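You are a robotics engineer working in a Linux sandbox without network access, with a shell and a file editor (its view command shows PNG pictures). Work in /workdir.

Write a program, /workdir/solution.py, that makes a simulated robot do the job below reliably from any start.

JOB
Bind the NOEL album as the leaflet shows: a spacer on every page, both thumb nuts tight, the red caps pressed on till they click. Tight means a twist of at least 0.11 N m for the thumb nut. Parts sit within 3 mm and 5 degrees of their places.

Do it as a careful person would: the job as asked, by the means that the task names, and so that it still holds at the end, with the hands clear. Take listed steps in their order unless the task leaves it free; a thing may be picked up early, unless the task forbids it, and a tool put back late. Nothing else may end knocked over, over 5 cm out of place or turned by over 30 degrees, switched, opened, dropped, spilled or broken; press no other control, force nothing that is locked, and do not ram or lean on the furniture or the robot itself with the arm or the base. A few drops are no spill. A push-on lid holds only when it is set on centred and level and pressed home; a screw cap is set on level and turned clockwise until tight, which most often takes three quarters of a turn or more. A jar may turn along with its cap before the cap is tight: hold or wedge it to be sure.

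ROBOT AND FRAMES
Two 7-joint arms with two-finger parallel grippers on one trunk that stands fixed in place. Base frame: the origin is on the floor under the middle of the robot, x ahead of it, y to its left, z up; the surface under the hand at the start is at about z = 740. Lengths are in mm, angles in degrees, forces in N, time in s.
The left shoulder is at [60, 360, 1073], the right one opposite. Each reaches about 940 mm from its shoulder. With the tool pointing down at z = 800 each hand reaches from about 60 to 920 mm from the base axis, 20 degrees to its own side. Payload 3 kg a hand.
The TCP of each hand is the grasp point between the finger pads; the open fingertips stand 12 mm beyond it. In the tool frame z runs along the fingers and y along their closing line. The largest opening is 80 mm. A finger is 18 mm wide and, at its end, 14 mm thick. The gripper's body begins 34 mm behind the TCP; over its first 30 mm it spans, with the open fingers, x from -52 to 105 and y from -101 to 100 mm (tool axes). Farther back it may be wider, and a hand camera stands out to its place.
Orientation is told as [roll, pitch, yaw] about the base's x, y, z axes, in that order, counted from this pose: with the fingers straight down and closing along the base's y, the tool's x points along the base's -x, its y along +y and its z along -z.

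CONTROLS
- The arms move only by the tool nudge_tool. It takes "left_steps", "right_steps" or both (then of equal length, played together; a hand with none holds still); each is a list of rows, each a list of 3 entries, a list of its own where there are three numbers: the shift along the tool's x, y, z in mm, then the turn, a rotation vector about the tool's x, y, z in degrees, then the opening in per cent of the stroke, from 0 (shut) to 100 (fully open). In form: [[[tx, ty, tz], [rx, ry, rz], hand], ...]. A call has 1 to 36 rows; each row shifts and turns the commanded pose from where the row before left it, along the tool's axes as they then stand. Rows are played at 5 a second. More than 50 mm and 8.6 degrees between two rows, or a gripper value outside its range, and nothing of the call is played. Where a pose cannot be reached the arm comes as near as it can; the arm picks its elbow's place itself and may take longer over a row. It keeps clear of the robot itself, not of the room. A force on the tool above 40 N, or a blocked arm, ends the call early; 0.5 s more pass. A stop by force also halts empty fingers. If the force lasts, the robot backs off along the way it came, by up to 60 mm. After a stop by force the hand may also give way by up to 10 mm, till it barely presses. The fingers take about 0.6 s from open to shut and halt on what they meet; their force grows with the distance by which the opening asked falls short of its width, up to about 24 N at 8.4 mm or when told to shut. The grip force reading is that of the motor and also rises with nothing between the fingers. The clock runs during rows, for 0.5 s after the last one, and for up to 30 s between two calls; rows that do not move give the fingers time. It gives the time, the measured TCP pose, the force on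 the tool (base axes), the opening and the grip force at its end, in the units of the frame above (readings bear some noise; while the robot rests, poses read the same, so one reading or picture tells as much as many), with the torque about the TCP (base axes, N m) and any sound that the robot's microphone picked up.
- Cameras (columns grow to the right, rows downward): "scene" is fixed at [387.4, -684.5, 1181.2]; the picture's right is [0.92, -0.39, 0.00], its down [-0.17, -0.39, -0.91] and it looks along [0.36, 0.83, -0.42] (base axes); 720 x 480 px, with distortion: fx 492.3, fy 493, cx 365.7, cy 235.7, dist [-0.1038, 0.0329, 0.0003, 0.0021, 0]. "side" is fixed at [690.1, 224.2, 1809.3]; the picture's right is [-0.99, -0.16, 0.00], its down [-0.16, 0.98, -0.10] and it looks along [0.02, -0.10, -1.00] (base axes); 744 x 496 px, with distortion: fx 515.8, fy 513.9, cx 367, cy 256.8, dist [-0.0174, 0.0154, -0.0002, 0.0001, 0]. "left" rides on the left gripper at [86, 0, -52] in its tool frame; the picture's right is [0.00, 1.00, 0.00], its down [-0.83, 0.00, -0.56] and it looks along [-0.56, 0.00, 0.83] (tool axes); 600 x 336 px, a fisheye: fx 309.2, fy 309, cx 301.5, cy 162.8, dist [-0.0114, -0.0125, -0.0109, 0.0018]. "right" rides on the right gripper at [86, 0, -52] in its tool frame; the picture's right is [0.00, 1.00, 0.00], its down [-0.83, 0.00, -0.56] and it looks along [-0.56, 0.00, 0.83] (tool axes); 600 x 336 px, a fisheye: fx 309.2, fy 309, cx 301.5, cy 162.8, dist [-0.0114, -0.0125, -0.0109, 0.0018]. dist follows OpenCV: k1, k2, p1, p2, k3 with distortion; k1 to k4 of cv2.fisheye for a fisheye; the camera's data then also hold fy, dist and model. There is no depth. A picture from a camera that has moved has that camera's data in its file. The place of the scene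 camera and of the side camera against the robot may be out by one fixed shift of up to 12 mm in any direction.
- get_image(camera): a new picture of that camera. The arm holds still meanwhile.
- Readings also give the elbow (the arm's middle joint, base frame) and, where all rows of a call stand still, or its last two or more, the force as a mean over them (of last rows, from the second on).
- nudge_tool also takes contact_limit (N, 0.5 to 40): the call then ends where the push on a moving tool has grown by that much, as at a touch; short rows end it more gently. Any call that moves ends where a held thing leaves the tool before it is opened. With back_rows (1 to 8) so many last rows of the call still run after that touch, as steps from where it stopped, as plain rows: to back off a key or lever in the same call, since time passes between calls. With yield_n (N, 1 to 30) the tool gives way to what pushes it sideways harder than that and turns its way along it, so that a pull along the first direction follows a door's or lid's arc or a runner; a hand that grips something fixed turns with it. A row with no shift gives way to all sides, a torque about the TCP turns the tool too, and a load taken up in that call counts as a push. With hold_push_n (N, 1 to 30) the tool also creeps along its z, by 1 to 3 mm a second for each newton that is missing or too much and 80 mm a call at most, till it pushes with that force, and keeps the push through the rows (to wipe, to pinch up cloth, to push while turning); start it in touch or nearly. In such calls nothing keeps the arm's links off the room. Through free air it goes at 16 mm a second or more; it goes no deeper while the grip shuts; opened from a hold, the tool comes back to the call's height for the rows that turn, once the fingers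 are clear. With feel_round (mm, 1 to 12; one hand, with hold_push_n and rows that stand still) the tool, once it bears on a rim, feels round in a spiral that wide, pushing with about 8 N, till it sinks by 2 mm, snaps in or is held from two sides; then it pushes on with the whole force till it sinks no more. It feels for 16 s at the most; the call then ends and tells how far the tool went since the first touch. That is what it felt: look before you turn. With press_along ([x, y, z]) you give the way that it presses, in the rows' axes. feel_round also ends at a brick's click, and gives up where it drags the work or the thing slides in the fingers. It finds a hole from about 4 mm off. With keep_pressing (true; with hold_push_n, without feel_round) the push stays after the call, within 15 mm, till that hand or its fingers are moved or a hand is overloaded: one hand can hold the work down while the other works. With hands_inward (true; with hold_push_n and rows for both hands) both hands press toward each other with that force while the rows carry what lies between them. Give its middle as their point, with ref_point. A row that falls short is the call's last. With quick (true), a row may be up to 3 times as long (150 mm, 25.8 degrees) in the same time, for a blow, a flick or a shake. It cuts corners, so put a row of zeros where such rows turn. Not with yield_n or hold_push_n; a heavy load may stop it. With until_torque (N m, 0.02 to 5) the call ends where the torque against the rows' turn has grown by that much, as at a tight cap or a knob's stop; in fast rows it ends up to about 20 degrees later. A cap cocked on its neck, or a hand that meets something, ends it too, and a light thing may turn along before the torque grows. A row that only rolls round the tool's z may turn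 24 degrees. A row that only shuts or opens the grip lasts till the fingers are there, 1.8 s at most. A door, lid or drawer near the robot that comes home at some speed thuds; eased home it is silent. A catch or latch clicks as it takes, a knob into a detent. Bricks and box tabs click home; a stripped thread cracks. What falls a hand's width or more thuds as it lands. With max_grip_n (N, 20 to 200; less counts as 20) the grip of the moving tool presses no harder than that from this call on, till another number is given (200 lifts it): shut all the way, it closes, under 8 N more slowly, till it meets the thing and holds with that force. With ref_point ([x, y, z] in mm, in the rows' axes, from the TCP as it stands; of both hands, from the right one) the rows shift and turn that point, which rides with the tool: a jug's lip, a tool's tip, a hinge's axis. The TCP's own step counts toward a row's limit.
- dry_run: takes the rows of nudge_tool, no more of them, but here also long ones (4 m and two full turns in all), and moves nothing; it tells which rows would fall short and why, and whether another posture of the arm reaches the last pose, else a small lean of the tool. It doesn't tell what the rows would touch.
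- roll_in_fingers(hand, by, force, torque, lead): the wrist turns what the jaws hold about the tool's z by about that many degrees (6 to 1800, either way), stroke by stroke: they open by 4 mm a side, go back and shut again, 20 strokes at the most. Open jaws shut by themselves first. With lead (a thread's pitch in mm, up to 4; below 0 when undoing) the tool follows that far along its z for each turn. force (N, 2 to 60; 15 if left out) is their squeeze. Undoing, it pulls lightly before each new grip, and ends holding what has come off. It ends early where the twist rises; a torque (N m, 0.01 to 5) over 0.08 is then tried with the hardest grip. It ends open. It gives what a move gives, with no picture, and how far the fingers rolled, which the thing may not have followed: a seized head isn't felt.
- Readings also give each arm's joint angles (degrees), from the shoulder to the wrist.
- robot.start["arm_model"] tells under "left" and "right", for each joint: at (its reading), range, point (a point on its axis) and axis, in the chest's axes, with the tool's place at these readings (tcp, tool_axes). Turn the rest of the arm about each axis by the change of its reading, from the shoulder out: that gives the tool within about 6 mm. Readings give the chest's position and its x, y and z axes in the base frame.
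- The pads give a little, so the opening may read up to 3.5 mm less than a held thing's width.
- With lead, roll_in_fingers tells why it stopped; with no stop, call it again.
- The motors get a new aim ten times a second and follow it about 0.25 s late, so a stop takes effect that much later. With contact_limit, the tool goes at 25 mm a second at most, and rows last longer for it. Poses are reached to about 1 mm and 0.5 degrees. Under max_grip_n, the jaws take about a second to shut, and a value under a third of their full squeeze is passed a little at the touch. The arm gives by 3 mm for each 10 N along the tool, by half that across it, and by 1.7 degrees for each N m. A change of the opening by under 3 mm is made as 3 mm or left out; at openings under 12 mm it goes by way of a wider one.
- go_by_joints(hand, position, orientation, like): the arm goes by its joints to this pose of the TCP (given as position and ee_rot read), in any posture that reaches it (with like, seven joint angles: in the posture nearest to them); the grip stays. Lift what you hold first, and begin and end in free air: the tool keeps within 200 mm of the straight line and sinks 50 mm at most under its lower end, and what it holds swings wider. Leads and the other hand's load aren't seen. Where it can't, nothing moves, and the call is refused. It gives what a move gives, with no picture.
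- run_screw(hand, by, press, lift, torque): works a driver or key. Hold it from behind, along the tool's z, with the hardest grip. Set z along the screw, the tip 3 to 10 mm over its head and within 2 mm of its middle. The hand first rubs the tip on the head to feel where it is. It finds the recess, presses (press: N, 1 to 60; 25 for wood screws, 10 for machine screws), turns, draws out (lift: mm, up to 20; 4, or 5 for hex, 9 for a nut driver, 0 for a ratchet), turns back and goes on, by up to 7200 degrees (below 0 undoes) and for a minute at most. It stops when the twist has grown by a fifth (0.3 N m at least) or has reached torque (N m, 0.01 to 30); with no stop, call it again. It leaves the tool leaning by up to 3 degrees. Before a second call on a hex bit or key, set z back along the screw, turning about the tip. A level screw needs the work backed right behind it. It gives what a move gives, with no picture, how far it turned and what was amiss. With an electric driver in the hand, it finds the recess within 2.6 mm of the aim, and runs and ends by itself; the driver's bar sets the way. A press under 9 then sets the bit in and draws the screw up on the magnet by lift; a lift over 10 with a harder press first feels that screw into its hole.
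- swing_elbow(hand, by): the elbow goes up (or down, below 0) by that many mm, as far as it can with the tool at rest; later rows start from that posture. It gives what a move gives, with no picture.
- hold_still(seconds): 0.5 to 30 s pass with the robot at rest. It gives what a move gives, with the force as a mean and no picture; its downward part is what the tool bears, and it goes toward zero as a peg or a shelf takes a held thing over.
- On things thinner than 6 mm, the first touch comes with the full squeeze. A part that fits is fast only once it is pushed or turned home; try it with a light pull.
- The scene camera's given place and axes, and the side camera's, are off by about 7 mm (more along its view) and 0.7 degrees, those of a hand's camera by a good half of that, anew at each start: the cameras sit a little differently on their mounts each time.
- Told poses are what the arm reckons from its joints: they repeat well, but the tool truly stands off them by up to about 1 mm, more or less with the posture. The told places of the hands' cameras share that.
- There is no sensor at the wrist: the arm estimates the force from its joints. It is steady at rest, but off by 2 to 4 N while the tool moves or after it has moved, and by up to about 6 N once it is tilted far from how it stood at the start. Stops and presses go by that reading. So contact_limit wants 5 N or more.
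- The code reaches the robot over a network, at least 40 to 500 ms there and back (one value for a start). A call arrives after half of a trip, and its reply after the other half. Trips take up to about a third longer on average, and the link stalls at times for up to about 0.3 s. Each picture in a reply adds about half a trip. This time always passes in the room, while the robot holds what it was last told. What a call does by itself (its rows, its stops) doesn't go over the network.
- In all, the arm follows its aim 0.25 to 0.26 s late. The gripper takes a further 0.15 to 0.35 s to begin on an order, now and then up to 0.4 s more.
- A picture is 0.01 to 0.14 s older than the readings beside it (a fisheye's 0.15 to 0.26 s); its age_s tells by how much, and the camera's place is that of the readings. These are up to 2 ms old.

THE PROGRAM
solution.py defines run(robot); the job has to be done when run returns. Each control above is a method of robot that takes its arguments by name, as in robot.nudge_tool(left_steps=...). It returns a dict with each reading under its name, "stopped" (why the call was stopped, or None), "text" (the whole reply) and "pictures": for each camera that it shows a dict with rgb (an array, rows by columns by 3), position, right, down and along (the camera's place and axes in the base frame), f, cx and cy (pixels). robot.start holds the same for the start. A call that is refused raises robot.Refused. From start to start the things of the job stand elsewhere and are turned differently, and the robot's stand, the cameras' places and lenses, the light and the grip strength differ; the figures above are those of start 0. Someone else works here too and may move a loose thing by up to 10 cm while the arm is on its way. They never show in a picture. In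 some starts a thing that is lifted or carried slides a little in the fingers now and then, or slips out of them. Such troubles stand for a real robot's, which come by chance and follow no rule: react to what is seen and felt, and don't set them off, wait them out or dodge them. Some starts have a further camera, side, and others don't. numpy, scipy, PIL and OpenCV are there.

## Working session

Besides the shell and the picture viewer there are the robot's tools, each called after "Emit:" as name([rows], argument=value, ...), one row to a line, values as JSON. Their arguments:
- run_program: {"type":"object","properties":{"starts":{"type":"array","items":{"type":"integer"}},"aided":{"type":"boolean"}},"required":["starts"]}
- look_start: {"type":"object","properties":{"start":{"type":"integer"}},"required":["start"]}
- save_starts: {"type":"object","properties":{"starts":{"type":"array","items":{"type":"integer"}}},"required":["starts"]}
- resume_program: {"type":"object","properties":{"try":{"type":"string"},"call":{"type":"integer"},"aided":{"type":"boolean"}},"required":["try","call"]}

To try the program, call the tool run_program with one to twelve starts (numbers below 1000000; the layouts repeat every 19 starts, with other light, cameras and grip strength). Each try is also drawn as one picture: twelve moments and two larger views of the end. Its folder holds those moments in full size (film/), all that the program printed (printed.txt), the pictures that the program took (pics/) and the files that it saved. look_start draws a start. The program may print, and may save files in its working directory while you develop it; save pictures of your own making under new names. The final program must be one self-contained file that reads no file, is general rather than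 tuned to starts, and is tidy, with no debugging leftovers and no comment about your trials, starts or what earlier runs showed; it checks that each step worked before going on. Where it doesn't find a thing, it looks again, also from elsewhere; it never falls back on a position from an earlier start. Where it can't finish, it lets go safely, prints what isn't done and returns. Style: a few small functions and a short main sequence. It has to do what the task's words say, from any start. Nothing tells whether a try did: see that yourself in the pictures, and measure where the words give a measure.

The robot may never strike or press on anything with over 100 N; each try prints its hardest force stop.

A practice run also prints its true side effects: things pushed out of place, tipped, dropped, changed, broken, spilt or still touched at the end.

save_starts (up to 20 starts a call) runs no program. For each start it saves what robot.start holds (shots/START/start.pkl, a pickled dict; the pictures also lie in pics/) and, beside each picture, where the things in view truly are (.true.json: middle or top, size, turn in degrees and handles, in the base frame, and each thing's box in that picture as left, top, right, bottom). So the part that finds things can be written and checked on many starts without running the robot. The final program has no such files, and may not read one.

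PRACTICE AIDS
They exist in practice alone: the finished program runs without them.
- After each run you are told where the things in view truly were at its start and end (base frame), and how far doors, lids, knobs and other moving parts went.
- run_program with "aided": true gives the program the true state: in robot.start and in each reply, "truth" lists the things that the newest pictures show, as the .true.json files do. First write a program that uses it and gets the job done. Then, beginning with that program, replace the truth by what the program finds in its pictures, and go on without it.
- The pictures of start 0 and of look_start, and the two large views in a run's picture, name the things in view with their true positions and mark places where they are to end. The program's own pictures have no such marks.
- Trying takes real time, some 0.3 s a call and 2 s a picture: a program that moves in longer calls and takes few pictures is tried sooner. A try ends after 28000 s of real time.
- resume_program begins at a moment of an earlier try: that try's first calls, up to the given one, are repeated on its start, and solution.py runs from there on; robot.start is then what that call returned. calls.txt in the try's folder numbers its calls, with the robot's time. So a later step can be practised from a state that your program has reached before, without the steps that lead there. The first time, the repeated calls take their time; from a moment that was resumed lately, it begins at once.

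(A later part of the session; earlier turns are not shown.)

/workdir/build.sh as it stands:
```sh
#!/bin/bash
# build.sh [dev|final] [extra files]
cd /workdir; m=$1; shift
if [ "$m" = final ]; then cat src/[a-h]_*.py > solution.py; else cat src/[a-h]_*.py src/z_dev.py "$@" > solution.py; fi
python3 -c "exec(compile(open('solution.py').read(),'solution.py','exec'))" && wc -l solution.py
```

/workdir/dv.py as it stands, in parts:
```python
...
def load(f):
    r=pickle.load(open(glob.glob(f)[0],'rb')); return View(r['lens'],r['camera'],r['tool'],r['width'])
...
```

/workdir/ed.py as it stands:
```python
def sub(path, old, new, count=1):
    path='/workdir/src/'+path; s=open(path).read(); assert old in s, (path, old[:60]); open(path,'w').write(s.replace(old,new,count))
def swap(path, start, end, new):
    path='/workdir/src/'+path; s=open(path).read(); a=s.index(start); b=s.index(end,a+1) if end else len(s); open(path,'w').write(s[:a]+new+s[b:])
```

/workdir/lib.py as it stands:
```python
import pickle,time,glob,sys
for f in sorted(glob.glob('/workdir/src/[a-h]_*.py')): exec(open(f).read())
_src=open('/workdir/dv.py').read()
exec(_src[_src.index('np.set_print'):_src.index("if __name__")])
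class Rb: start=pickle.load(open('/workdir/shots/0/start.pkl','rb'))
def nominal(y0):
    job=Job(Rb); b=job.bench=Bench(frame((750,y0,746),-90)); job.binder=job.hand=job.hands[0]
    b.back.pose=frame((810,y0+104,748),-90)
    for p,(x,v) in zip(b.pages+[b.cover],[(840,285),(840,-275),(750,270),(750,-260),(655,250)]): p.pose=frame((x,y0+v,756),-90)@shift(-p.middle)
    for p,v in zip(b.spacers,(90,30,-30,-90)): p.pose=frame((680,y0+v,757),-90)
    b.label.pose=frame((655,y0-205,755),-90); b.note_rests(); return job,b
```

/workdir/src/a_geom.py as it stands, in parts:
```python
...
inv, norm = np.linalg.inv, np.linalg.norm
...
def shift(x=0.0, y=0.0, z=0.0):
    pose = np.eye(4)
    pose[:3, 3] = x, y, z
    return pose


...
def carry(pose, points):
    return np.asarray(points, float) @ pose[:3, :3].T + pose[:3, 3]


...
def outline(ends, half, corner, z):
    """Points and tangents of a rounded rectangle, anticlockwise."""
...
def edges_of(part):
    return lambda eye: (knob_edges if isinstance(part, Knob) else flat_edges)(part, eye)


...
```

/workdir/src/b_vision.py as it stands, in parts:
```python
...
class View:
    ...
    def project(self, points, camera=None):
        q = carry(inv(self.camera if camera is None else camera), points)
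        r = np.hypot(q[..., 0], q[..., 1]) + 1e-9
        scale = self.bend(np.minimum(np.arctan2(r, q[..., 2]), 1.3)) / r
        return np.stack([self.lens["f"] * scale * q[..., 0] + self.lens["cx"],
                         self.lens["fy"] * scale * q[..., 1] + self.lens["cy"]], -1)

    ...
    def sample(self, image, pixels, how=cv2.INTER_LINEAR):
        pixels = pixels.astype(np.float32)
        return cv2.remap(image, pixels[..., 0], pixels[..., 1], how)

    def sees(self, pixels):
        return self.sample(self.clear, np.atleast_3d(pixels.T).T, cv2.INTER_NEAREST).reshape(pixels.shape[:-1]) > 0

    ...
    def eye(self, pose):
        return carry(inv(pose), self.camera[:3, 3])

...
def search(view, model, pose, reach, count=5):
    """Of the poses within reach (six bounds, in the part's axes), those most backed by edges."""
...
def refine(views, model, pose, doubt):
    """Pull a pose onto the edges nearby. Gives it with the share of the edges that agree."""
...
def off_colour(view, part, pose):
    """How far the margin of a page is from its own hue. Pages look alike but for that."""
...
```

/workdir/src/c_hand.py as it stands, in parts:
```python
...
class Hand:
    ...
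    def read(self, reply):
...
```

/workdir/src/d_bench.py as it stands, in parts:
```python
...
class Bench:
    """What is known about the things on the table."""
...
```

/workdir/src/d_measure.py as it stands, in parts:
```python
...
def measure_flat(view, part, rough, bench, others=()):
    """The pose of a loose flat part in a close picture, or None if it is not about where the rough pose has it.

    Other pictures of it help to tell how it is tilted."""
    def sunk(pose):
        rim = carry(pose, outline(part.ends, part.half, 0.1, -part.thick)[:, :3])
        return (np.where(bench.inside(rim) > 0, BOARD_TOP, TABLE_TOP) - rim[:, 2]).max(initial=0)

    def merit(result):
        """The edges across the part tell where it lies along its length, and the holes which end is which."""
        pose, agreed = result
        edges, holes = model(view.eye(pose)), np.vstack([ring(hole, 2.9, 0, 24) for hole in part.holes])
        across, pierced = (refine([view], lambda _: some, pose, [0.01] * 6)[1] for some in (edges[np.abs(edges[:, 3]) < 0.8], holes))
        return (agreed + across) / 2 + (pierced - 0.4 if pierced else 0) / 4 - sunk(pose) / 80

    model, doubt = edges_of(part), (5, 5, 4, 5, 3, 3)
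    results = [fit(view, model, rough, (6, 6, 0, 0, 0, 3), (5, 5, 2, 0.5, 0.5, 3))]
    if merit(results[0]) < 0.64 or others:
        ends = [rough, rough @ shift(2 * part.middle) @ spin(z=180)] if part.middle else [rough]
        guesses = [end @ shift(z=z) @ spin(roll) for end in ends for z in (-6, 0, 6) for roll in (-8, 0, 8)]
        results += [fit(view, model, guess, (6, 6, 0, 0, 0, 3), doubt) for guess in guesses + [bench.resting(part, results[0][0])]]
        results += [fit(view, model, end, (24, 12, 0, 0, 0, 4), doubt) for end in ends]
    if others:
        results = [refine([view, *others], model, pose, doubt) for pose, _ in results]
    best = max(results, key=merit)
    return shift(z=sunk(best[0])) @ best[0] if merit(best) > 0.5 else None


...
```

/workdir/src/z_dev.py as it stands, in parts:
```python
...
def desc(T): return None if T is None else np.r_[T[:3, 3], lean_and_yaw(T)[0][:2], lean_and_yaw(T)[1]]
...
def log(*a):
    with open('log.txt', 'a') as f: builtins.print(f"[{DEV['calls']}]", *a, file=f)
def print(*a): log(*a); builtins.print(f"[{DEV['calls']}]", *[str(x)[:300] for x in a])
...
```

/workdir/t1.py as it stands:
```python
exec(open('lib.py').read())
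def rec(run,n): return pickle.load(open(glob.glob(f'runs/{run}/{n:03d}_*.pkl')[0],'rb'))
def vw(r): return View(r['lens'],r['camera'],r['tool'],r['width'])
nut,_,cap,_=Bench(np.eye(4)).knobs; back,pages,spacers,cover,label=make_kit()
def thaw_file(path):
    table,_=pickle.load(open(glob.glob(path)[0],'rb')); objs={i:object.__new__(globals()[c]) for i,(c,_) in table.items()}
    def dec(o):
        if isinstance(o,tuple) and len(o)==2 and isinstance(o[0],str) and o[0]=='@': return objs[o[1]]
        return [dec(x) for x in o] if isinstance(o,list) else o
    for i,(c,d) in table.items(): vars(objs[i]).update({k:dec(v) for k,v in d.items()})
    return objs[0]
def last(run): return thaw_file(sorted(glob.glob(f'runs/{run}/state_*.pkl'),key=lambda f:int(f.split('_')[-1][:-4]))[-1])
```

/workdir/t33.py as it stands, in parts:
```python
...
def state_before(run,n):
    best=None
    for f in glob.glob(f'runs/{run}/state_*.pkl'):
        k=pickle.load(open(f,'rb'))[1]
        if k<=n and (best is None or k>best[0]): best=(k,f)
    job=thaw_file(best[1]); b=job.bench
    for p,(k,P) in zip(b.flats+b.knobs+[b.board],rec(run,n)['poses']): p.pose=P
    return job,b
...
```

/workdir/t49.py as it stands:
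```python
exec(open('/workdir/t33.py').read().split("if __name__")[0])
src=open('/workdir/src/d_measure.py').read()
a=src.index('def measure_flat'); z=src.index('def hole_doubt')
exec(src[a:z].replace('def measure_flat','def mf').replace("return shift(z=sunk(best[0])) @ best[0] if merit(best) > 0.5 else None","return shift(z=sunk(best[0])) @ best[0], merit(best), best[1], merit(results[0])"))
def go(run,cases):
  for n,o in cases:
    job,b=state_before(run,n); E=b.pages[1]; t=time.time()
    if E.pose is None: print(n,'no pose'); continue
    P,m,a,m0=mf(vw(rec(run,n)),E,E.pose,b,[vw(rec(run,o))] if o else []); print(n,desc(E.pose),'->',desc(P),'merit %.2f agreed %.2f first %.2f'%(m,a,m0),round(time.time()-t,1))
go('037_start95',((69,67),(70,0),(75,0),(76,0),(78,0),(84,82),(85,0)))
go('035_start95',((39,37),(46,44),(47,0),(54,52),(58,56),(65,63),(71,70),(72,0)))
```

View /workdir/v.png

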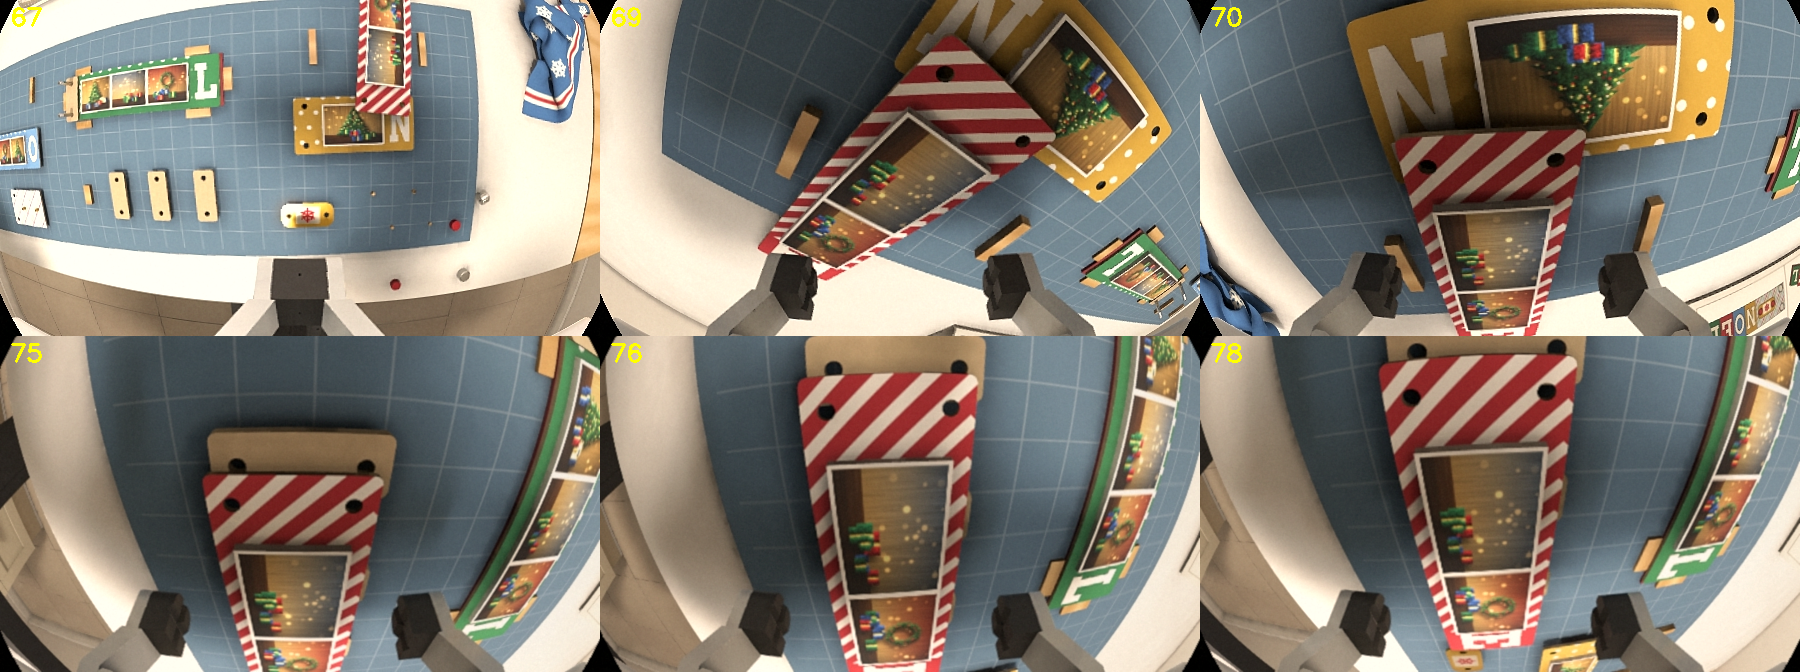

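```bash
cd /workdir; cat > t50.py <<'EOF'
exec(open('/workdir/t49.py').read().split("go('037")[0])
run='037_start95'; job,b=state_before(run,69); E=b.pages[1]; v=vw(rec(run,69)); o=vw(rec(run,67))
print(desc(E.pose))
for dx in (0,8,15,22):
    P,m,a,m0=mf(v,E,E.pose@shift(dx),b,[o]); print(dx,desc(P),'%.2f %.2f %.2f'%(m,a,m0))
for g in search(v,edges_of(E),E.pose,(24,12,0,0,0,4)):
    p,a=refine([v],edges_of(E),g,(5,5,4,5,3,3)); print(desc(g),desc(p),round(a,2))
EOF
python3 t50.py
```

```text
[ 766.12 -148.84  767.51   -2.52    6.05   -3.8 ]
0 [ 939.82 -161.88  747.88    0.59    5.95  175.75] 0.44 0.57 0.41
8 [ 803.48 -151.93  762.48    0.72    6.     -4.15] 0.76 0.69 0.42
15 [ 803.5  -151.91  762.44    0.72    5.99   -4.16] 0.76 0.69 0.42
22 [ 803.49 -151.91  762.46    0.74    5.99   -4.16] 0.76 0.69 0.29
[ 772.01 -150.25  766.95   -2.52    6.05   -4.24] [ 772.18 -150.21  765.96   -0.02    5.97   -4.18] 0.53
[ 769.03 -150.05  767.25   -2.52    6.05   -4.24] [ 768.79 -150.33  766.74   -0.84    5.64   -4.26] 0.53
[ 783.85 -152.07  765.77   -2.52    6.05   -3.8 ] [ 781.97 -150.7   763.84    0.36    5.77   -4.18] 0.52
[ 786.83 -152.27  765.47   -2.52    6.05   -3.8 ] [ 788.04 -151.67  764.54   -1.21    5.24   -4.44] 0.5
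[ 777.9  -151.66  766.39   -2.52    6.05   -3.8 ] [ 780.11 -150.41  764.18    0.69    6.79   -3.94] 0.52
```

```bash
cd /workdir; python3 - <<'EOF'
from ed import *
sub('d_measure.py','(24, 12, 0, 0, 0, 4)','(42, 12, 0, 0, 0, 4)',1)
EOF
./build.sh dev; python3 t49.py; cp -r src src_bak_039
```

```text
2018 solution.py
69 [ 766.12 -148.84  767.51   -2.52    6.05   -3.8 ] -> [ 803.49 -151.91  762.44    0.73    5.99   -4.16] merit 0.76 agreed 0.69 first 0.41 7.5
70 [ 940.01 -162.96  749.43    0.34    4.77  175.28] -> [ 802.6  -152.1   762.52    0.17    5.77   -4.17] merit 0.89 agreed 0.79 first 0.47 6.7
75 [691.88 173.54 760.1    0.     0.   -87.79] -> [695.05 151.13 760.03  -0.49  -0.06 -88.14] merit 0.92 agreed 0.79 first 0.51 5.5
76 [696.27  -1.68 769.38   0.19  -5.26  91.89] -> [695.19   1.43 772.03   0.18  -1.44  91.91] merit 0.49 agreed 0.69 first 0.42 5.6
78 [697.89  -3.32 772.19   0.43  -4.84  91.73] -> [690.11 175.14 769.97   0.29  -2.68 -88.13] merit 0.56 agreed 0.72 first 0.43 8.3
84 [716.74 152.45 762.92  -1.49   1.03 -86.09] -> [716.   151.44 758.79  -0.25  10.83 -86.26] merit 0.92 agreed 0.66 first 0.91 6.5
85 [716.07 151.47 758.58  -0.31  10.71 -86.3 ] -> [716.04 151.4  758.8   -0.76  10.86 -86.3 ] merit 0.93 agreed 0.84 first 0.93 0.3
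39 [818.3  -19.96 757.71  -0.03   0.11 -90.26] -> [817.53 -19.88 755.84   0.04 -12.59 -90.37] merit 0.88 agreed 0.75 first 0.87 6.4
46 [810.47  -7.55 755.93   0.48 -10.25 -90.15] -> [810.25  -8.87 757.78   1.49  -8.57 -89.12] merit 0.71 agreed 0.62 first 0.70 6.5
47 [809.61  -8.25 757.46   1.23  -5.34 -89.43] -> [810.71  -8.94 754.96   0.09 -10.35 -90.6 ] merit 0.97 agreed 0.86 first 0.61 5.1
54 [808.46 -18.44 758.9    1.75   1.8  -89.15] -> [813.02 -14.82 757.21  -0.96  15.69 -90.66] merit 0.51 agreed 0.47 first 0.46 6.2
58 [806.97 -18.8  757.75   2.26   3.45 -88.58] -> [806.08 -19.22 756.26   0.93  -9.58 -88.79] merit 0.81 agreed 0.65 first 0.58 6.3
65 [798.89 -15.51 752.34   0.     0.   -84.27] -> [797.87 -15.85 752.94   0.45  -6.61 -84.6 ] merit 0.69 agreed 0.62 first 0.64 6.4
71 [752.83 476.49 757.91   0.     0.   -89.83] -> [752.56 476.63 755.24  -0.21  -0.43 -89.85] merit 0.83 agreed 0.63 first 0.83 6.3
72 [752.56 476.62 755.24  -0.19  -0.41 -89.86] -> [751.47 509.51 752.83  -1.38  -0.48 -89.51] merit 0.84 agreed 0.80 first 0.55 4.8
```

```bash
cd /workdir; python3 - <<'EOF'
from ed import *
sub('d_measure.py','''        return (agreed + across) / 2 + (pierced - 0.4 if pierced else 0) / 4 - sunk(pose) / 80
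''','''        return (agreed + across) / 2 + (pierced - 0.4 if pierced else 0) / 4 - sunk(pose) / 80 - off_colour(view, part, pose)
''',1)
EOF
./build.sh dev; python3 t49.py | cut -c1-3,48-200
```

```text
2018 solution.py
69 3.8 ] -> [ 803.49 -151.91  762.44    0.73    5.99   -4.16] merit 0.76 agreed 0.69 first 0.41 7.6
70 5.28] -> [ 802.6  -152.1   762.52    0.17    5.77   -4.17] merit 0.89 agreed 0.79 first 0.47 7.0
75 -> [695.05 151.13 760.03  -0.49  -0.06 -88.14] merit 0.92 agreed 0.79 first 0.51 5.5
76 -> [695.19   1.43 772.03   0.18  -1.44  91.91] merit 0.49 agreed 0.69 first 0.42 5.6
78 -> [690.11 175.14 769.97   0.29  -2.68 -88.13] merit 0.56 agreed 0.72 first 0.43 8.1
84 -> [716.   151.44 758.79  -0.25  10.83 -86.26] merit 0.92 agreed 0.66 first 0.91 6.4
85 -> [716.04 151.4  758.8   -0.76  10.86 -86.3 ] merit 0.93 agreed 0.84 first 0.93 0.3
39 -> [817.53 -19.88 755.84   0.04 -12.59 -90.37] merit 0.88 agreed 0.75 first 0.87 6.3
46 -> [810.25  -8.87 757.78   1.49  -8.57 -89.12] merit 0.71 agreed 0.62 first 0.70 6.1
47 -> [810.71  -8.94 754.96   0.09 -10.35 -90.6 ] merit 0.97 agreed 0.86 first 0.61 5.1
54 -> [813.02 -14.82 757.21  -0.96  15.69 -90.66] merit 0.51 agreed 0.47 first 0.46 6.4
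58 -> [806.08 -19.22 756.26   0.93  -9.58 -88.79] merit 0.81 agreed 0.65 first 0.58 6.4
65 -> [797.87 -15.85 752.94   0.45  -6.61 -84.6 ] merit 0.69 agreed 0.62 first 0.64 6.5
71 -> [752.55 476.63 755.24  -0.2   -0.41 -89.85] merit 0.54 agreed 0.63 first 0.54 6.5
72 -> [751.47 509.51 752.83  -1.38  -0.48 -89.51] merit 0.55 agreed 0.80 first 0.23 4.5
```

```bash
cd /workdir; cat > t51.py <<'EOF'
exec(open('/workdir/t1.py').read())
import collections
b=Bench(np.eye(4)); out=collections.defaultdict(list)
for run in sorted(glob.glob('runs/035_*'))+sorted(glob.glob('runs/030_*')):
    for f in sorted(glob.glob(run+'/[0-9][0-9][0-9]_*.pkl')):
        r=pickle.load(open(f,'rb')); v=vw(r)
        for p,(k,P) in zip(b.flats,r['poses']):
            if p.photo and P is not None and P[2,3]<760 and abs(r['width']-72)<4 and norm((r['tool']-P@shift(46))[:3,3])<45 and abs(P[2,3]-756)<1.5:
                pixels = v.project(carry(P, outline(np.add(p.ends, (4, -4)), p.half - 4, 0.1, 0)[:, :3]))
                c = v.sample(v.rgb, pixels[None])[0][v.sees(pixels)]
                out[p.name].append(round(float(norm(np.diff(np.log(c.mean(0) + 10) - np.log(np.add(p.colour, 10))))),2))
for k,x in out.items(): print(k,sorted(x))
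EOF
python3 t51.py
```

```text
Traceback (most recent call last):
  File "/workdir/t51.py", line 7, in <module>
    for p,(k,P) in zip(b.flats,r['poses']):
                   ~~~^^^^^^^^^^^^^^^^^^^^
TypeError: 'NoneType' object is not iterable
```

```bash
cd /workdir; sed -i "s/zip(b.flats,r\['poses'\])/zip(b.flats,r['poses'] or [])/" t51.py; python3 t51.py
```

```text
page L [0.17, 0.17, 0.17, 0.17, 0.18, 0.18, 0.18, 0.18, 0.19]
page O [0.14, 0.16, 0.18, 0.18, 0.19, 0.19, 0.19, 0.2, 0.21]
page N [0.05, 0.06, 0.06, 0.07, 0.07, 0.08, 0.09, 0.09, 0.09, 0.1, 0.12, 0.19, 0.25, 0.29]
page E [0.07, 0.08, 0.08, 0.11]
```

```bash
cd /workdir; python3 - <<'EOF'
from ed import *
sub('d_measure.py','''        return (agreed + across) / 2 + (pierced - 0.4 if pierced else 0) / 4 - sunk(pose) / 80 - off_colour(view, part, pose)
''','''        flaws = sunk(pose) / 80 + 2 * off_colour(view, part, pose)
        return (agreed + across) / 2 + (pierced - 0.4 if pierced else 0) / 4 - flaws
''',1)
EOF
./build.sh dev
```

```text
2019 solution.py
```

Emit:
run_program(starts=[95,96,99,121,122,123,124,125,126,127])

```text
start 95: the program ran to its end; ended at 1432 s after 635 calls; force stops 0; side effects: none; picture: runs/039_start95/film.png
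truly, at the start (base frame, mm): album page middle [840.0, 420.0, 756.0], turned -90.0 degrees; spacer strip middle [680.0, 225.0, 755.0], turned -90.0 degrees; album page middle [840.0, -140.0, 756.0], turned -90.0 degrees; spacer strip middle [680.0, 165.0, 755.0], turned -90.0 degrees; album page middle [750.0, 405.0, 756.0], turned -90.0 degrees; spacer strip middle [680.0, 105.0, 755.0], turned -90.0 degrees; album page middle [750.0, -125.0, 756.0], turned -90.0 degrees; spacer strip middle [680.0, 45.0, 755.0], turned -90.0 degrees; plaid front cover middle [655.0, 385.0, 758.0], turned -90.0 degrees; label plate middle [655.0, -70.0, 754.0], turned -90.0 degrees; thumb nut middle [692.0, -297.0, 748.0], turned 28.0 degrees; brad cap middle [575.0, -187.0, 744.0], turned 163.0 degrees; thumb nut middle [579.0, -289.0, 746.0], turned -10.0 degrees; brad cap middle [724.0, -5.0, 750.0], turned -113.0 degrees; project board middle [750.0, 135.0, 746.0], turned -90.0 degrees; album back cover middle [810.0, 135.0, 765.0], turned -90.0 degrees
truly, at the end (base frame, mm): album page middle [813.0, 137.0, 752.0], turned -90.0 degrees; spacer strip middle [813.0, 239.0, 753.0], turned -90.0 degrees; album page middle [813.0, 153.0, 759.0], turned -90.0 degrees; spacer strip middle [813.0, 239.0, 760.0], turned -90.0 degrees; album page middle [814.0, 169.0, 765.0], turned -90.0 degrees; spacer strip middle [813.0, 239.0, 766.0], turned -90.0 degrees; album page middle [814.0, 185.0, 772.0], turned -90.0 degrees; spacer strip middle [813.0, 239.0, 773.0], turned -90.0 degrees; plaid front cover middle [812.0, 201.0, 780.0], turned -91.0 degrees; label plate middle [812.0, 186.0, 779.0], turned -91.0 degrees; thumb nut middle [834.0, 239.0, 784.0], turned -64.0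 degrees; brad cap middle [812.0, 207.0, 785.0], turned -176.0 degrees; thumb nut middle [792.0, 239.0, 784.0], turned -126.0 degrees; brad cap middle [811.0, 165.0, 786.0], turned 178.0 degrees; tea towel middle [922.0, -445.0, 761.0], its own corners [[1003.0, -554.0, 748.0], [925.0, -531.0, 748.0], [803.0, -363.0, 741.0], [987.0, -478.0, 773.0]], 20% lying open; project board middle [752.0, 135.0, 746.0], turned -90.0 degrees
[248] Mishap: stopped in row 6 (right hand): the held thing left the tool; the commanded pose is now the measured one
[635] The album is bound.

start 96: the program ran to its end; ended at 1292 s after 700 calls; force stops 0; side effects: none; picture: runs/039_start96/film.png
truly, at the start (base frame, mm): album page middle [840.0, 320.0, 756.0], turned -90.0 degrees; spacer strip middle [680.0, 125.0, 755.0], turned -90.0 degrees; album page middle [840.0, -240.0, 756.0], turned -90.0 degrees; spacer strip middle [680.0, 65.0, 755.0], turned -90.0 degrees; album page middle [750.0, 305.0, 756.0], turned -90.0 degrees; spacer strip middle [680.0, 5.0, 755.0], turned -90.0 degrees; album page middle [750.0, -225.0, 756.0], turned -90.0 degrees; spacer strip middle [680.0, -55.0, 755.0], turned -90.0 degrees; plaid front cover middle [655.0, 285.0, 758.0], turned -90.0 degrees; label plate middle [655.0, -170.0, 754.0], turned -90.0 degrees; thumb nut middle [687.0, -347.0, 752.0], turned 52.0 degrees; brad cap middle [593.0, -280.0, 744.0], turned 67.0 degrees; thumb nut middle [714.0, -90.0, 752.0], turned -164.0 degrees; brad cap middle [652.0, -369.0, 750.0], turned -147.0 degrees; project board middle [750.0, 35.0, 746.0], turned -90.0 degrees; album back cover middle [810.0, 35.0, 765.0], turned -90.0 degrees
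truly, at the end (base frame, mm): album page middle [807.0, 36.0, 752.0], turned -90.0 degrees; spacer strip middle [807.0, 138.0, 753.0], turned -90.0 degrees; album page middle [807.0, 52.0, 759.0], turned -90.0 degrees; spacer strip middle [806.0, 138.0, 760.0], turned -90.0 degrees; album page middle [807.0, 68.0, 765.0], turned -90.0 degrees; spacer strip middle [807.0, 138.0, 766.0], turned -91.0 degrees; album page middle [806.0, 84.0, 771.0], turned -91.0 degrees; spacer strip middle [807.0, 138.0, 773.0], turned -91.0 degrees; plaid front cover middle [806.0, 100.0, 780.0], turned -92.0 degrees; label plate middle [805.0, 85.0, 779.0], turned -91.0 degrees; thumb nut middle [828.0, 138.0, 784.0], turned 151.0 degrees; brad cap middle [806.0, 106.0, 786.0], turned 3.0 degrees; thumb nut middle [786.0, 138.0, 784.0], turned -39.0 degrees; brad cap middle [805.0, 64.0, 785.0], turned 148.0 degrees; tea towel middle [922.0, -545.0, 761.0], its own corners [[1003.0, -654.0, 748.0], [925.0, -631.0, 748.0], [803.0, -463.0, 741.0], [987.0, -578.0, 773.0]], 20% lying open
[700] The album is bound.

start 99: the program ran to its end; ended at 1469 s after 648 calls; force stops 0; side effects: none; picture: runs/039_start99/film.png
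truly, at the start (base frame, mm): album page middle [840.0, 320.0, 756.0], turned -90.0 degrees; spacer strip middle [680.0, 125.0, 755.0], turned -90.0 degrees; album page middle [840.0, -240.0, 756.0], turned -90.0 degrees; spacer strip middle [680.0, 65.0, 755.0], turned -90.0 degrees; album page middle [750.0, 305.0, 756.0], turned -90.0 degrees; spacer strip middle [680.0, 5.0, 755.0], turned -90.0 degrees; album page middle [750.0, -225.0, 756.0], turned -90.0 degrees; spacer strip middle [680.0, -55.0, 755.0], turned -90.0 degrees; plaid front cover middle [655.0, 285.0, 758.0], turned -90.0 degrees; label plate middle [655.0, -170.0, 754.0], turned -90.0 degrees; thumb nut middle [575.0, -388.0, 746.0], turned -69.0 degrees; brad cap middle [755.0, -320.0, 750.0], turned 127.0 degrees; thumb nut middle [714.0, -345.0, 752.0], turned -120.0 degrees; brad cap middle [659.0, -340.0, 750.0], turned 124.0 degrees; project board middle [750.0, 35.0, 746.0], turned -90.0 degrees; album back cover middle [810.0, 35.0, 765.0], turned -90.0 degrees
truly, at the end (base frame, mm): album page middle [808.0, 39.0, 752.0], turned -90.0 degrees; album page middle [807.0, 55.0, 759.0], turned -90.0 degrees; spacer strip middle [808.0, 141.0, 760.0], turned -90.0 degrees; album page middle [808.0, 71.0, 765.0], turned -90.0 degrees; spacer strip middle [807.0, 141.0, 766.0], turned -90.0 degrees; album page middle [807.0, 87.0, 771.0], turned -91.0 degrees; spacer strip middle [807.0, 141.0, 773.0], turned -91.0 degrees; plaid front cover middle [807.0, 103.0, 780.0], turned -91.0 degrees; label plate middle [807.0, 89.0, 779.0], turned -91.0 degrees; thumb nut middle [829.0, 141.0, 784.0], turned 49.0 degrees; brad cap middle [807.0, 109.0, 785.0], turned 42.0 degrees; thumb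 nut middle [787.0, 141.0, 784.0], turned 8.0 degrees; brad cap middle [806.0, 67.0, 785.0], turned 51.0 degrees; tea towel middle [922.0, -545.0, 761.0], its own corners [[1003.0, -654.0, 748.0], [925.0, -631.0, 748.0], [803.0, -463.0, 741.0], [987.0, -578.0, 773.0]], 20% lying open
[561] Mishap: stopped in row 3 (right hand): the held thing left the tool; the commanded pose is now the measured one
[648] The album is bound.

start 121: the program ran to its end; ended at 1318 s after 684 calls; force stops 0; side effects: none; picture: runs/039_start121/film.png
truly, at the start (base frame, mm): album page middle [840.0, 320.0, 756.0], turned -90.0 degrees; spacer strip middle [680.0, 125.0, 755.0], turned -90.0 degrees; album page middle [840.0, -240.0, 756.0], turned -90.0 degrees; spacer strip middle [680.0, 65.0, 755.0], turned -90.0 degrees; album page middle [750.0, 305.0, 756.0], turned -90.0 degrees; spacer strip middle [680.0, 5.0, 755.0], turned -90.0 degrees; album page middle [750.0, -225.0, 756.0], turned -90.0 degrees; spacer strip middle [680.0, -55.0, 755.0], turned -90.0 degrees; plaid front cover middle [655.0, 285.0, 758.0], turned -90.0 degrees; label plate middle [655.0, -170.0, 754.0], turned -90.0 degrees; thumb nut middle [667.0, -357.0, 752.0], turned 90.0 degrees; brad cap middle [579.0, -343.0, 744.0], turned 25.0 degrees; thumb nut middle [586.0, -380.0, 746.0], turned -43.0 degrees; brad cap middle [750.0, -376.0, 750.0], turned 145.0 degrees; project board middle [750.0, 35.0, 746.0], turned -90.0 degrees; album back cover middle [810.0, 35.0, 765.0], turned -90.0 degrees
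truly, at the end (base frame, mm): album page middle [811.0, 39.0, 752.0], turned -88.0 degrees; spacer strip middle [808.0, 141.0, 753.0], turned -89.0 degrees; album page middle [810.0, 55.0, 759.0], turned -89.0 degrees; spacer strip middle [807.0, 141.0, 760.0], turned -89.0 degrees; album page middle [808.0, 71.0, 765.0], turned -89.0 degrees; spacer strip middle [807.0, 141.0, 766.0], turned -90.0 degrees; album page middle [807.0, 87.0, 771.0], turned -90.0 degrees; spacer strip middle [807.0, 141.0, 773.0], turned -91.0 degrees; plaid front cover middle [806.0, 103.0, 780.0], turned -92.0 degrees; label plate middle [806.0, 88.0, 779.0], turned -92.0 degrees; thumb nut middle [787.0, 141.0, 784.0], turned -137.0 degrees; brad cap middle [807.0, 109.0, 785.0], turned -46.0 degrees; thumb nut middle [829.0, 141.0, 784.0], turned 57.0 degrees; brad cap middle [805.0, 67.0, 785.0], turned 91.0 degrees; tea towel middle [922.0, -545.0, 761.0], its own corners [[1003.0, -654.0, 748.0], [925.0, -631.0, 748.0], [803.0, -463.0, 741.0], [987.0, -578.0, 773.0]], 20% lying open
[386] Mishap: stopped in row 7 (right hand): the held thing left the tool; the commanded pose is now the measured one
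[684] The album is bound.

start 122: the program ran to its end; ended at 1166 s after 629 calls; force stops 0; side effects: none; picture: runs/039_start122/film.png
truly, at the start (base frame, mm): album page middle [840.0, 320.0, 756.0], turned -90.0 degrees; spacer strip middle [680.0, 125.0, 755.0], turned -90.0 degrees; album page middle [840.0, -240.0, 756.0], turned -90.0 degrees; spacer strip middle [680.0, 65.0, 755.0], turned -90.0 degrees; album page middle [750.0, 305.0, 756.0], turned -90.0 degrees; spacer strip middle [680.0, 5.0, 755.0], turned -90.0 degrees; album page middle [750.0, -225.0, 756.0], turned -90.0 degrees; spacer strip middle [680.0, -55.0, 755.0], turned -90.0 degrees; plaid front cover middle [655.0, 285.0, 758.0], turned -90.0 degrees; label plate middle [655.0, -170.0, 754.0], turned -90.0 degrees; thumb nut middle [773.0, -411.0, 746.0], turned 135.0 degrees; brad cap middle [667.0, -299.0, 750.0], turned -1.0 degrees; thumb nut middle [657.0, -355.0, 752.0], turned -87.0 degrees; brad cap middle [723.0, -99.0, 750.0], turned 109.0 degrees; project board middle [750.0, 35.0, 746.0], turned -90.0 degrees; album back cover middle [810.0, 35.0, 765.0], turned -90.0 degrees
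truly, at the end (base frame, mm): album page middle [810.0, 41.0, 752.0], turned -88.0 degrees; spacer strip middle [807.0, 143.0, 753.0], turned -89.0 degrees; album page middle [805.0, 57.0, 759.0], turned -91.0 degrees; spacer strip middle [807.0, 142.0, 760.0], turned -91.0 degrees; album page middle [805.0, 73.0, 765.0], turned -91.0 degrees; spacer strip middle [807.0, 143.0, 766.0], turned -92.0 degrees; album page middle [806.0, 89.0, 771.0], turned -91.0 degrees; spacer strip middle [807.0, 142.0, 773.0], turned -91.0 degrees; plaid front cover middle [806.0, 105.0, 780.0], turned -92.0 degrees; label plate middle [805.0, 90.0, 779.0], turned -92.0 degrees; thumb nut middle [828.0, 143.0, 784.0], turned -138.0 degrees; brad cap middle [805.0, 69.0, 785.0], turned -62.0 degrees; thumb nut middle [786.0, 143.0, 784.0], turned -153.0 degrees; brad cap middle [806.0, 111.0, 785.0], turned 48.0 degrees; tea towel middle [922.0, -545.0, 761.0], its own corners [[1003.0, -654.0, 748.0], [925.0, -631.0, 748.0], [803.0, -463.0, 741.0], [987.0, -578.0, 773.0]], 20% lying open
[629] The album is bound.

start 123: the program ran to its end; ended at 1100 s after 605 calls; force stops 0; side effects: none; picture: runs/039_start123/film.png
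truly, at the start (base frame, mm): album page middle [840.0, 320.0, 756.0], turned -90.0 degrees; spacer strip middle [680.0, 125.0, 755.0], turned -90.0 degrees; album page middle [840.0, -240.0, 756.0], turned -90.0 degrees; spacer strip middle [680.0, 65.0, 755.0], turned -90.0 degrees; album page middle [750.0, 305.0, 756.0], turned -90.0 degrees; spacer strip middle [680.0, 5.0, 755.0], turned -90.0 degrees; album page middle [750.0, -225.0, 756.0], turned -90.0 degrees; spacer strip middle [680.0, -55.0, 755.0], turned -90.0 degrees; plaid front cover middle [655.0, 285.0, 758.0], turned -90.0 degrees; label plate middle [655.0, -170.0, 754.0], turned -90.0 degrees; thumb nut middle [742.0, -59.0, 752.0], turned -151.0 degrees; brad cap middle [728.0, -105.0, 750.0], turned -135.0 degrees; thumb nut middle [615.0, -291.0, 752.0], turned 131.0 degrees; brad cap middle [650.0, -357.0, 750.0], turned 134.0 degrees; project board middle [750.0, 35.0, 746.0], turned -90.0 degrees
truly, at the end (base frame, mm): album page middle [808.0, 37.0, 752.0], turned -90.0 degrees; spacer strip middle [807.0, 139.0, 753.0], turned -90.0 degrees; album page middle [808.0, 53.0, 759.0], turned -90.0 degrees; spacer strip middle [808.0, 139.0, 760.0], turned -90.0 degrees; album page middle [808.0, 69.0, 765.0], turned -90.0 degrees; spacer strip middle [807.0, 139.0, 766.0], turned -90.0 degrees; album page middle [807.0, 85.0, 771.0], turned -90.0 degrees; spacer strip middle [808.0, 139.0, 773.0], turned -90.0 degrees; plaid front cover middle [805.0, 102.0, 780.0], turned -92.0 degrees; label plate middle [804.0, 87.0, 779.0], turned -93.0 degrees; thumb nut middle [786.0, 140.0, 784.0], turned 71.0 degrees; brad cap middle [806.0, 108.0, 785.0], turned 162.0 degrees; thumb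 nut middle [828.0, 140.0, 784.0], turned -9.0 degrees; brad cap middle [804.0, 66.0, 785.0], turned 72.0 degrees; tea towel middle [922.0, -545.0, 761.0], its own corners [[1002.0, -654.0, 748.0], [925.0, -631.0, 748.0], [803.0, -464.0, 741.0], [987.0, -578.0, 773.0]], 20% lying open
[605] The album is bound.

start 124: the program ran to its end; ended at 1230 s after 595 calls; force stops 0; side effects: none; picture: runs/039_start124/film.png
truly, at the start (base frame, mm): album page middle [840.0, 420.0, 756.0], turned -90.0 degrees; spacer strip middle [680.0, 225.0, 755.0], turned -90.0 degrees; album page middle [840.0, -140.0, 756.0], turned -90.0 degrees; spacer strip middle [680.0, 165.0, 755.0], turned -90.0 degrees; album page middle [750.0, 405.0, 756.0], turned -90.0 degrees; spacer strip middle [680.0, 105.0, 755.0], turned -90.0 degrees; album page middle [750.0, -125.0, 756.0], turned -90.0 degrees; spacer strip middle [680.0, 45.0, 755.0], turned -90.0 degrees; plaid front cover middle [655.0, 385.0, 758.0], turned -90.0 degrees; label plate middle [655.0, -70.0, 754.0], turned -90.0 degrees; thumb nut middle [574.0, -241.0, 746.0], turned -126.0 degrees; brad cap middle [731.0, 70.0, 750.0], turned 154.0 degrees; thumb nut middle [776.0, -313.0, 746.0], turned 72.0 degrees; brad cap middle [610.0, -189.0, 750.0], turned -41.0 degrees; project board middle [750.0, 135.0, 746.0], turned -90.0 degrees; album back cover middle [810.0, 135.0, 765.0], turned -90.0 degrees
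truly, at the end (base frame, mm): album page middle [812.0, 140.0, 752.0], turned -88.0 degrees; spacer strip middle [809.0, 242.0, 753.0], turned -88.0 degrees; album page middle [811.0, 156.0, 759.0], turned -89.0 degrees; spacer strip middle [809.0, 242.0, 760.0], turned -89.0 degrees; album page middle [810.0, 172.0, 765.0], turned -89.0 degrees; spacer strip middle [810.0, 242.0, 766.0], turned -89.0 degrees; album page middle [809.0, 188.0, 771.0], turned -90.0 degrees; spacer strip middle [809.0, 242.0, 773.0], turned -90.0 degrees; plaid front cover middle [808.0, 204.0, 780.0], turned -92.0 degrees; label plate middle [808.0, 189.0, 779.0], turned -91.0 degrees; thumb nut middle [789.0, 242.0, 784.0], turned 105.0 degrees; brad cap middle [809.0, 210.0, 785.0], turned 96.0 degrees; thumb nut middle [831.0, 242.0, 784.0], turned -63.0 degrees; brad cap middle [807.0, 168.0, 785.0], turned -102.0 degrees; tea towel middle [922.0, -445.0, 761.0], its own corners [[1002.0, -554.0, 748.0], [925.0, -531.0, 748.0], [803.0, -364.0, 741.0], [987.0, -478.0, 773.0]], 20% lying open; project board middle [750.0, 136.0, 746.0], turned -89.0 degrees
[533] Mishap: the cap slid in the fingers
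[595] The album is bound.

start 125: the program ran to its end; ended at 1615 s after 730 calls; force stops 0; side effects: none; picture: runs/039_start125/film.png
truly, at the start (base frame, mm): album page middle [840.0, 320.0, 756.0], turned -90.0 degrees; spacer strip middle [680.0, 125.0, 755.0], turned -90.0 degrees; album page middle [840.0, -240.0, 756.0], turned -90.0 degrees; spacer strip middle [680.0, 65.0, 755.0], turned -90.0 degrees; album page middle [750.0, 305.0, 756.0], turned -90.0 degrees; spacer strip middle [680.0, 5.0, 755.0], turned -90.0 degrees; album page middle [750.0, -225.0, 756.0], turned -90.0 degrees; spacer strip middle [680.0, -55.0, 755.0], turned -90.0 degrees; plaid front cover middle [655.0, 285.0, 758.0], turned -90.0 degrees; label plate middle [655.0, -170.0, 754.0], turned -90.0 degrees; thumb nut middle [578.0, -309.0, 746.0], turned 75.0 degrees; brad cap middle [744.0, -108.0, 750.0], turned 112.0 degrees; thumb nut middle [586.0, -380.0, 748.0], turned -75.0 degrees; brad cap middle [782.0, -333.0, 750.0], turned 77.0 degrees
truly, at the end (base frame, mm): album page middle [809.0, 39.0, 752.0], turned -90.0 degrees; spacer strip middle [809.0, 141.0, 753.0], turned -90.0 degrees; album page middle [809.0, 55.0, 759.0], turned -90.0 degrees; spacer strip middle [808.0, 141.0, 760.0], turned -90.0 degrees; album page middle [810.0, 71.0, 765.0], turned -89.0 degrees; spacer strip middle [809.0, 141.0, 766.0], turned -90.0 degrees; album page middle [809.0, 87.0, 771.0], turned -90.0 degrees; spacer strip middle [809.0, 141.0, 773.0], turned -90.0 degrees; plaid front cover middle [809.0, 102.0, 780.0], turned -89.0 degrees; label plate middle [810.0, 87.0, 779.0], turned -90.0 degrees; thumb nut middle [788.0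, 141.0, 784.0], turned -177.0 degrees; brad cap middle [809.0, 66.0, 785.0], turned 93.0 degrees; thumb nut middle [830.0, 141.0, 784.0], turned 111.0 degrees; brad cap middle [809.0, 108.0, 785.0], turned -8.0 degrees; tea towel middle [922.0, -545.0, 761.0], its own corners [[1002.0, -654.0, 748.0], [925.0, -631.0, 748.0], [803.0, -464.0, 741.0], [987.0, -578.0, 773.0]], 20% lying open
[397] Mishap: the right hand fell short of its goal
[405] Mishap: the right hand fell short of its goal
[413] Mishap: the right hand fell short of its goal
[421] Mishap: the right hand fell short of its goal
[429] Mishap: the right hand fell short of its goal
[437] Mishap: the right hand fell short of its goal
[730] The album is bound.

start 126: the program ran to its end; ended at 1438 s after 639 calls; force stops 0; side effects: none; picture: runs/039_start126/film.png
truly, at the start (base frame, mm): album page middle [840.0, 320.0, 756.0], turned -90.0 degrees; spacer strip middle [680.0, 125.0, 755.0], turned -90.0 degrees; album page middle [840.0, -240.0, 756.0], turned -90.0 degrees; spacer strip middle [680.0, 65.0, 755.0], turned -90.0 degrees; album page middle [750.0, 305.0, 756.0], turned -90.0 degrees; spacer strip middle [680.0, 5.0, 755.0], turned -90.0 degrees; album page middle [750.0, -225.0, 756.0], turned -90.0 degrees; spacer strip middle [680.0, -55.0, 755.0], turned -90.0 degrees; plaid front cover middle [655.0, 285.0, 758.0], turned -90.0 degrees; label plate middle [655.0, -170.0, 754.0], turned -90.0 degrees; thumb nut middle [643.0, -308.0, 752.0], turned -13.0 degrees; brad cap middle [817.0, -112.0, 750.0], turned 63.0 degrees; thumb nut middle [733.0, -56.0, 752.0], turned -172.0 degrees; brad cap middle [574.0, -392.0, 744.0], turned 54.0 degrees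; project board middle [750.0, 35.0, 746.0], turned -90.0 degrees
truly, at the end (base frame, mm): album page middle [809.0, 37.0, 752.0], turned -90.0 degrees; spacer strip middle [809.0, 139.0, 753.0], turned -90.0 degrees; album page middle [809.0, 53.0, 759.0], turned -90.0 degrees; spacer strip middle [809.0, 139.0, 760.0], turned -90.0 degrees; album page middle [809.0, 69.0, 765.0], turned -90.0 degrees; spacer strip middle [809.0, 139.0, 766.0], turned -90.0 degrees; album page middle [809.0, 85.0, 771.0], turned -90.0 degrees; spacer strip middle [809.0, 139.0, 773.0], turned -90.0 degrees; plaid front cover middle [807.0, 100.0, 780.0], turned -92.0 degrees; label plate middle [807.0, 86.0, 779.0], turned -92.0 degrees; thumb nut middle [830.0, 139.0, 784.0], turned -149.0 degrees; brad cap middle [806.0, 64.0, 785.0], turned 1.0 degrees; thumb nut middle [788.0, 138.0, 784.0], turned 62.0 degrees; brad cap middle [807.0, 106.0, 785.0], turned -3.0 degrees; tea towel middle [922.0, -545.0, 761.0], its own corners [[1002.0, -654.0, 748.0], [925.0, -631.0, 748.0], [803.0, -464.0, 741.0], [987.0, -578.0, 773.0]], 20% lying open
[639] The album is bound.

start 127: the program ran to its end; ended at 1145 s after 619 calls; force stops 0; side effects: none; picture: runs/039_start127/film.png
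truly, at the start (base frame, mm): album page middle [840.0, 320.0, 756.0], turned -90.0 degrees; spacer strip middle [680.0, 125.0, 755.0], turned -90.0 degrees; album page middle [840.0, -240.0, 756.0], turned -90.0 degrees; spacer strip middle [680.0, 65.0, 755.0], turned -90.0 degrees; album page middle [750.0, 305.0, 756.0], turned -90.0 degrees; spacer strip middle [680.0, 5.0, 755.0], turned -90.0 degrees; album page middle [750.0, -225.0, 756.0], turned -90.0 degrees; spacer strip middle [680.0, -55.0, 755.0], turned -90.0 degrees; plaid front cover middle [655.0, 285.0, 758.0], turned -90.0 degrees; label plate middle [655.0, -170.0, 754.0], turned -90.0 degrees; thumb nut middle [610.0, -355.0, 752.0], turned 38.0 degrees; brad cap middle [676.0, -226.0, 750.0], turned -37.0 degrees; thumb nut middle [653.0, -381.0, 752.0], turned 40.0 degrees; brad cap middle [602.0, -293.0, 750.0], turned 101.0 degrees; project board middle [750.0, 35.0, 746.0], turned -90.0 degrees; album back cover middle [810.0, 35.0, 765.0], turned -90.0 degrees
truly, at the end (base frame, mm): album page middle [810.0, 36.0, 752.0], turned -90.0 degrees; spacer strip middle [809.0, 138.0, 753.0], turned -90.0 degrees; album page middle [810.0, 52.0, 759.0], turned -90.0 degrees; spacer strip middle [810.0, 138.0, 760.0], turned -90.0 degrees; album page middle [809.0, 68.0, 765.0], turned -90.0 degrees; spacer strip middle [809.0, 138.0, 766.0], turned -90.0 degrees; album page middle [808.0, 84.0, 771.0], turned -91.0 degrees; spacer strip middle [809.0, 138.0, 773.0], turned -91.0 degrees; plaid front cover middle [808.0, 100.0, 780.0], turned -91.0 degrees; label plate middle [807.0, 86.0, 779.0], turned -91.0 degrees; thumb nut middle [788.0, 138.0, 784.0], turned 161.0 degrees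; brad cap middle [808.0, 106.0, 786.0], turned -93.0 degrees; thumb nut middle [830.0, 138.0, 784.0], turned 162.0 degrees; brad cap middle [807.0, 64.0, 785.0], turned 30.0 degrees; tea towel middle [922.0, -545.0, 761.0], its own corners [[1003.0, -654.0, 748.0], [925.0, -631.0, 748.0], [803.0, -463.0, 741.0], [987.0, -578.0, 773.0]], 20% lying open
[619] The album is bound.
```

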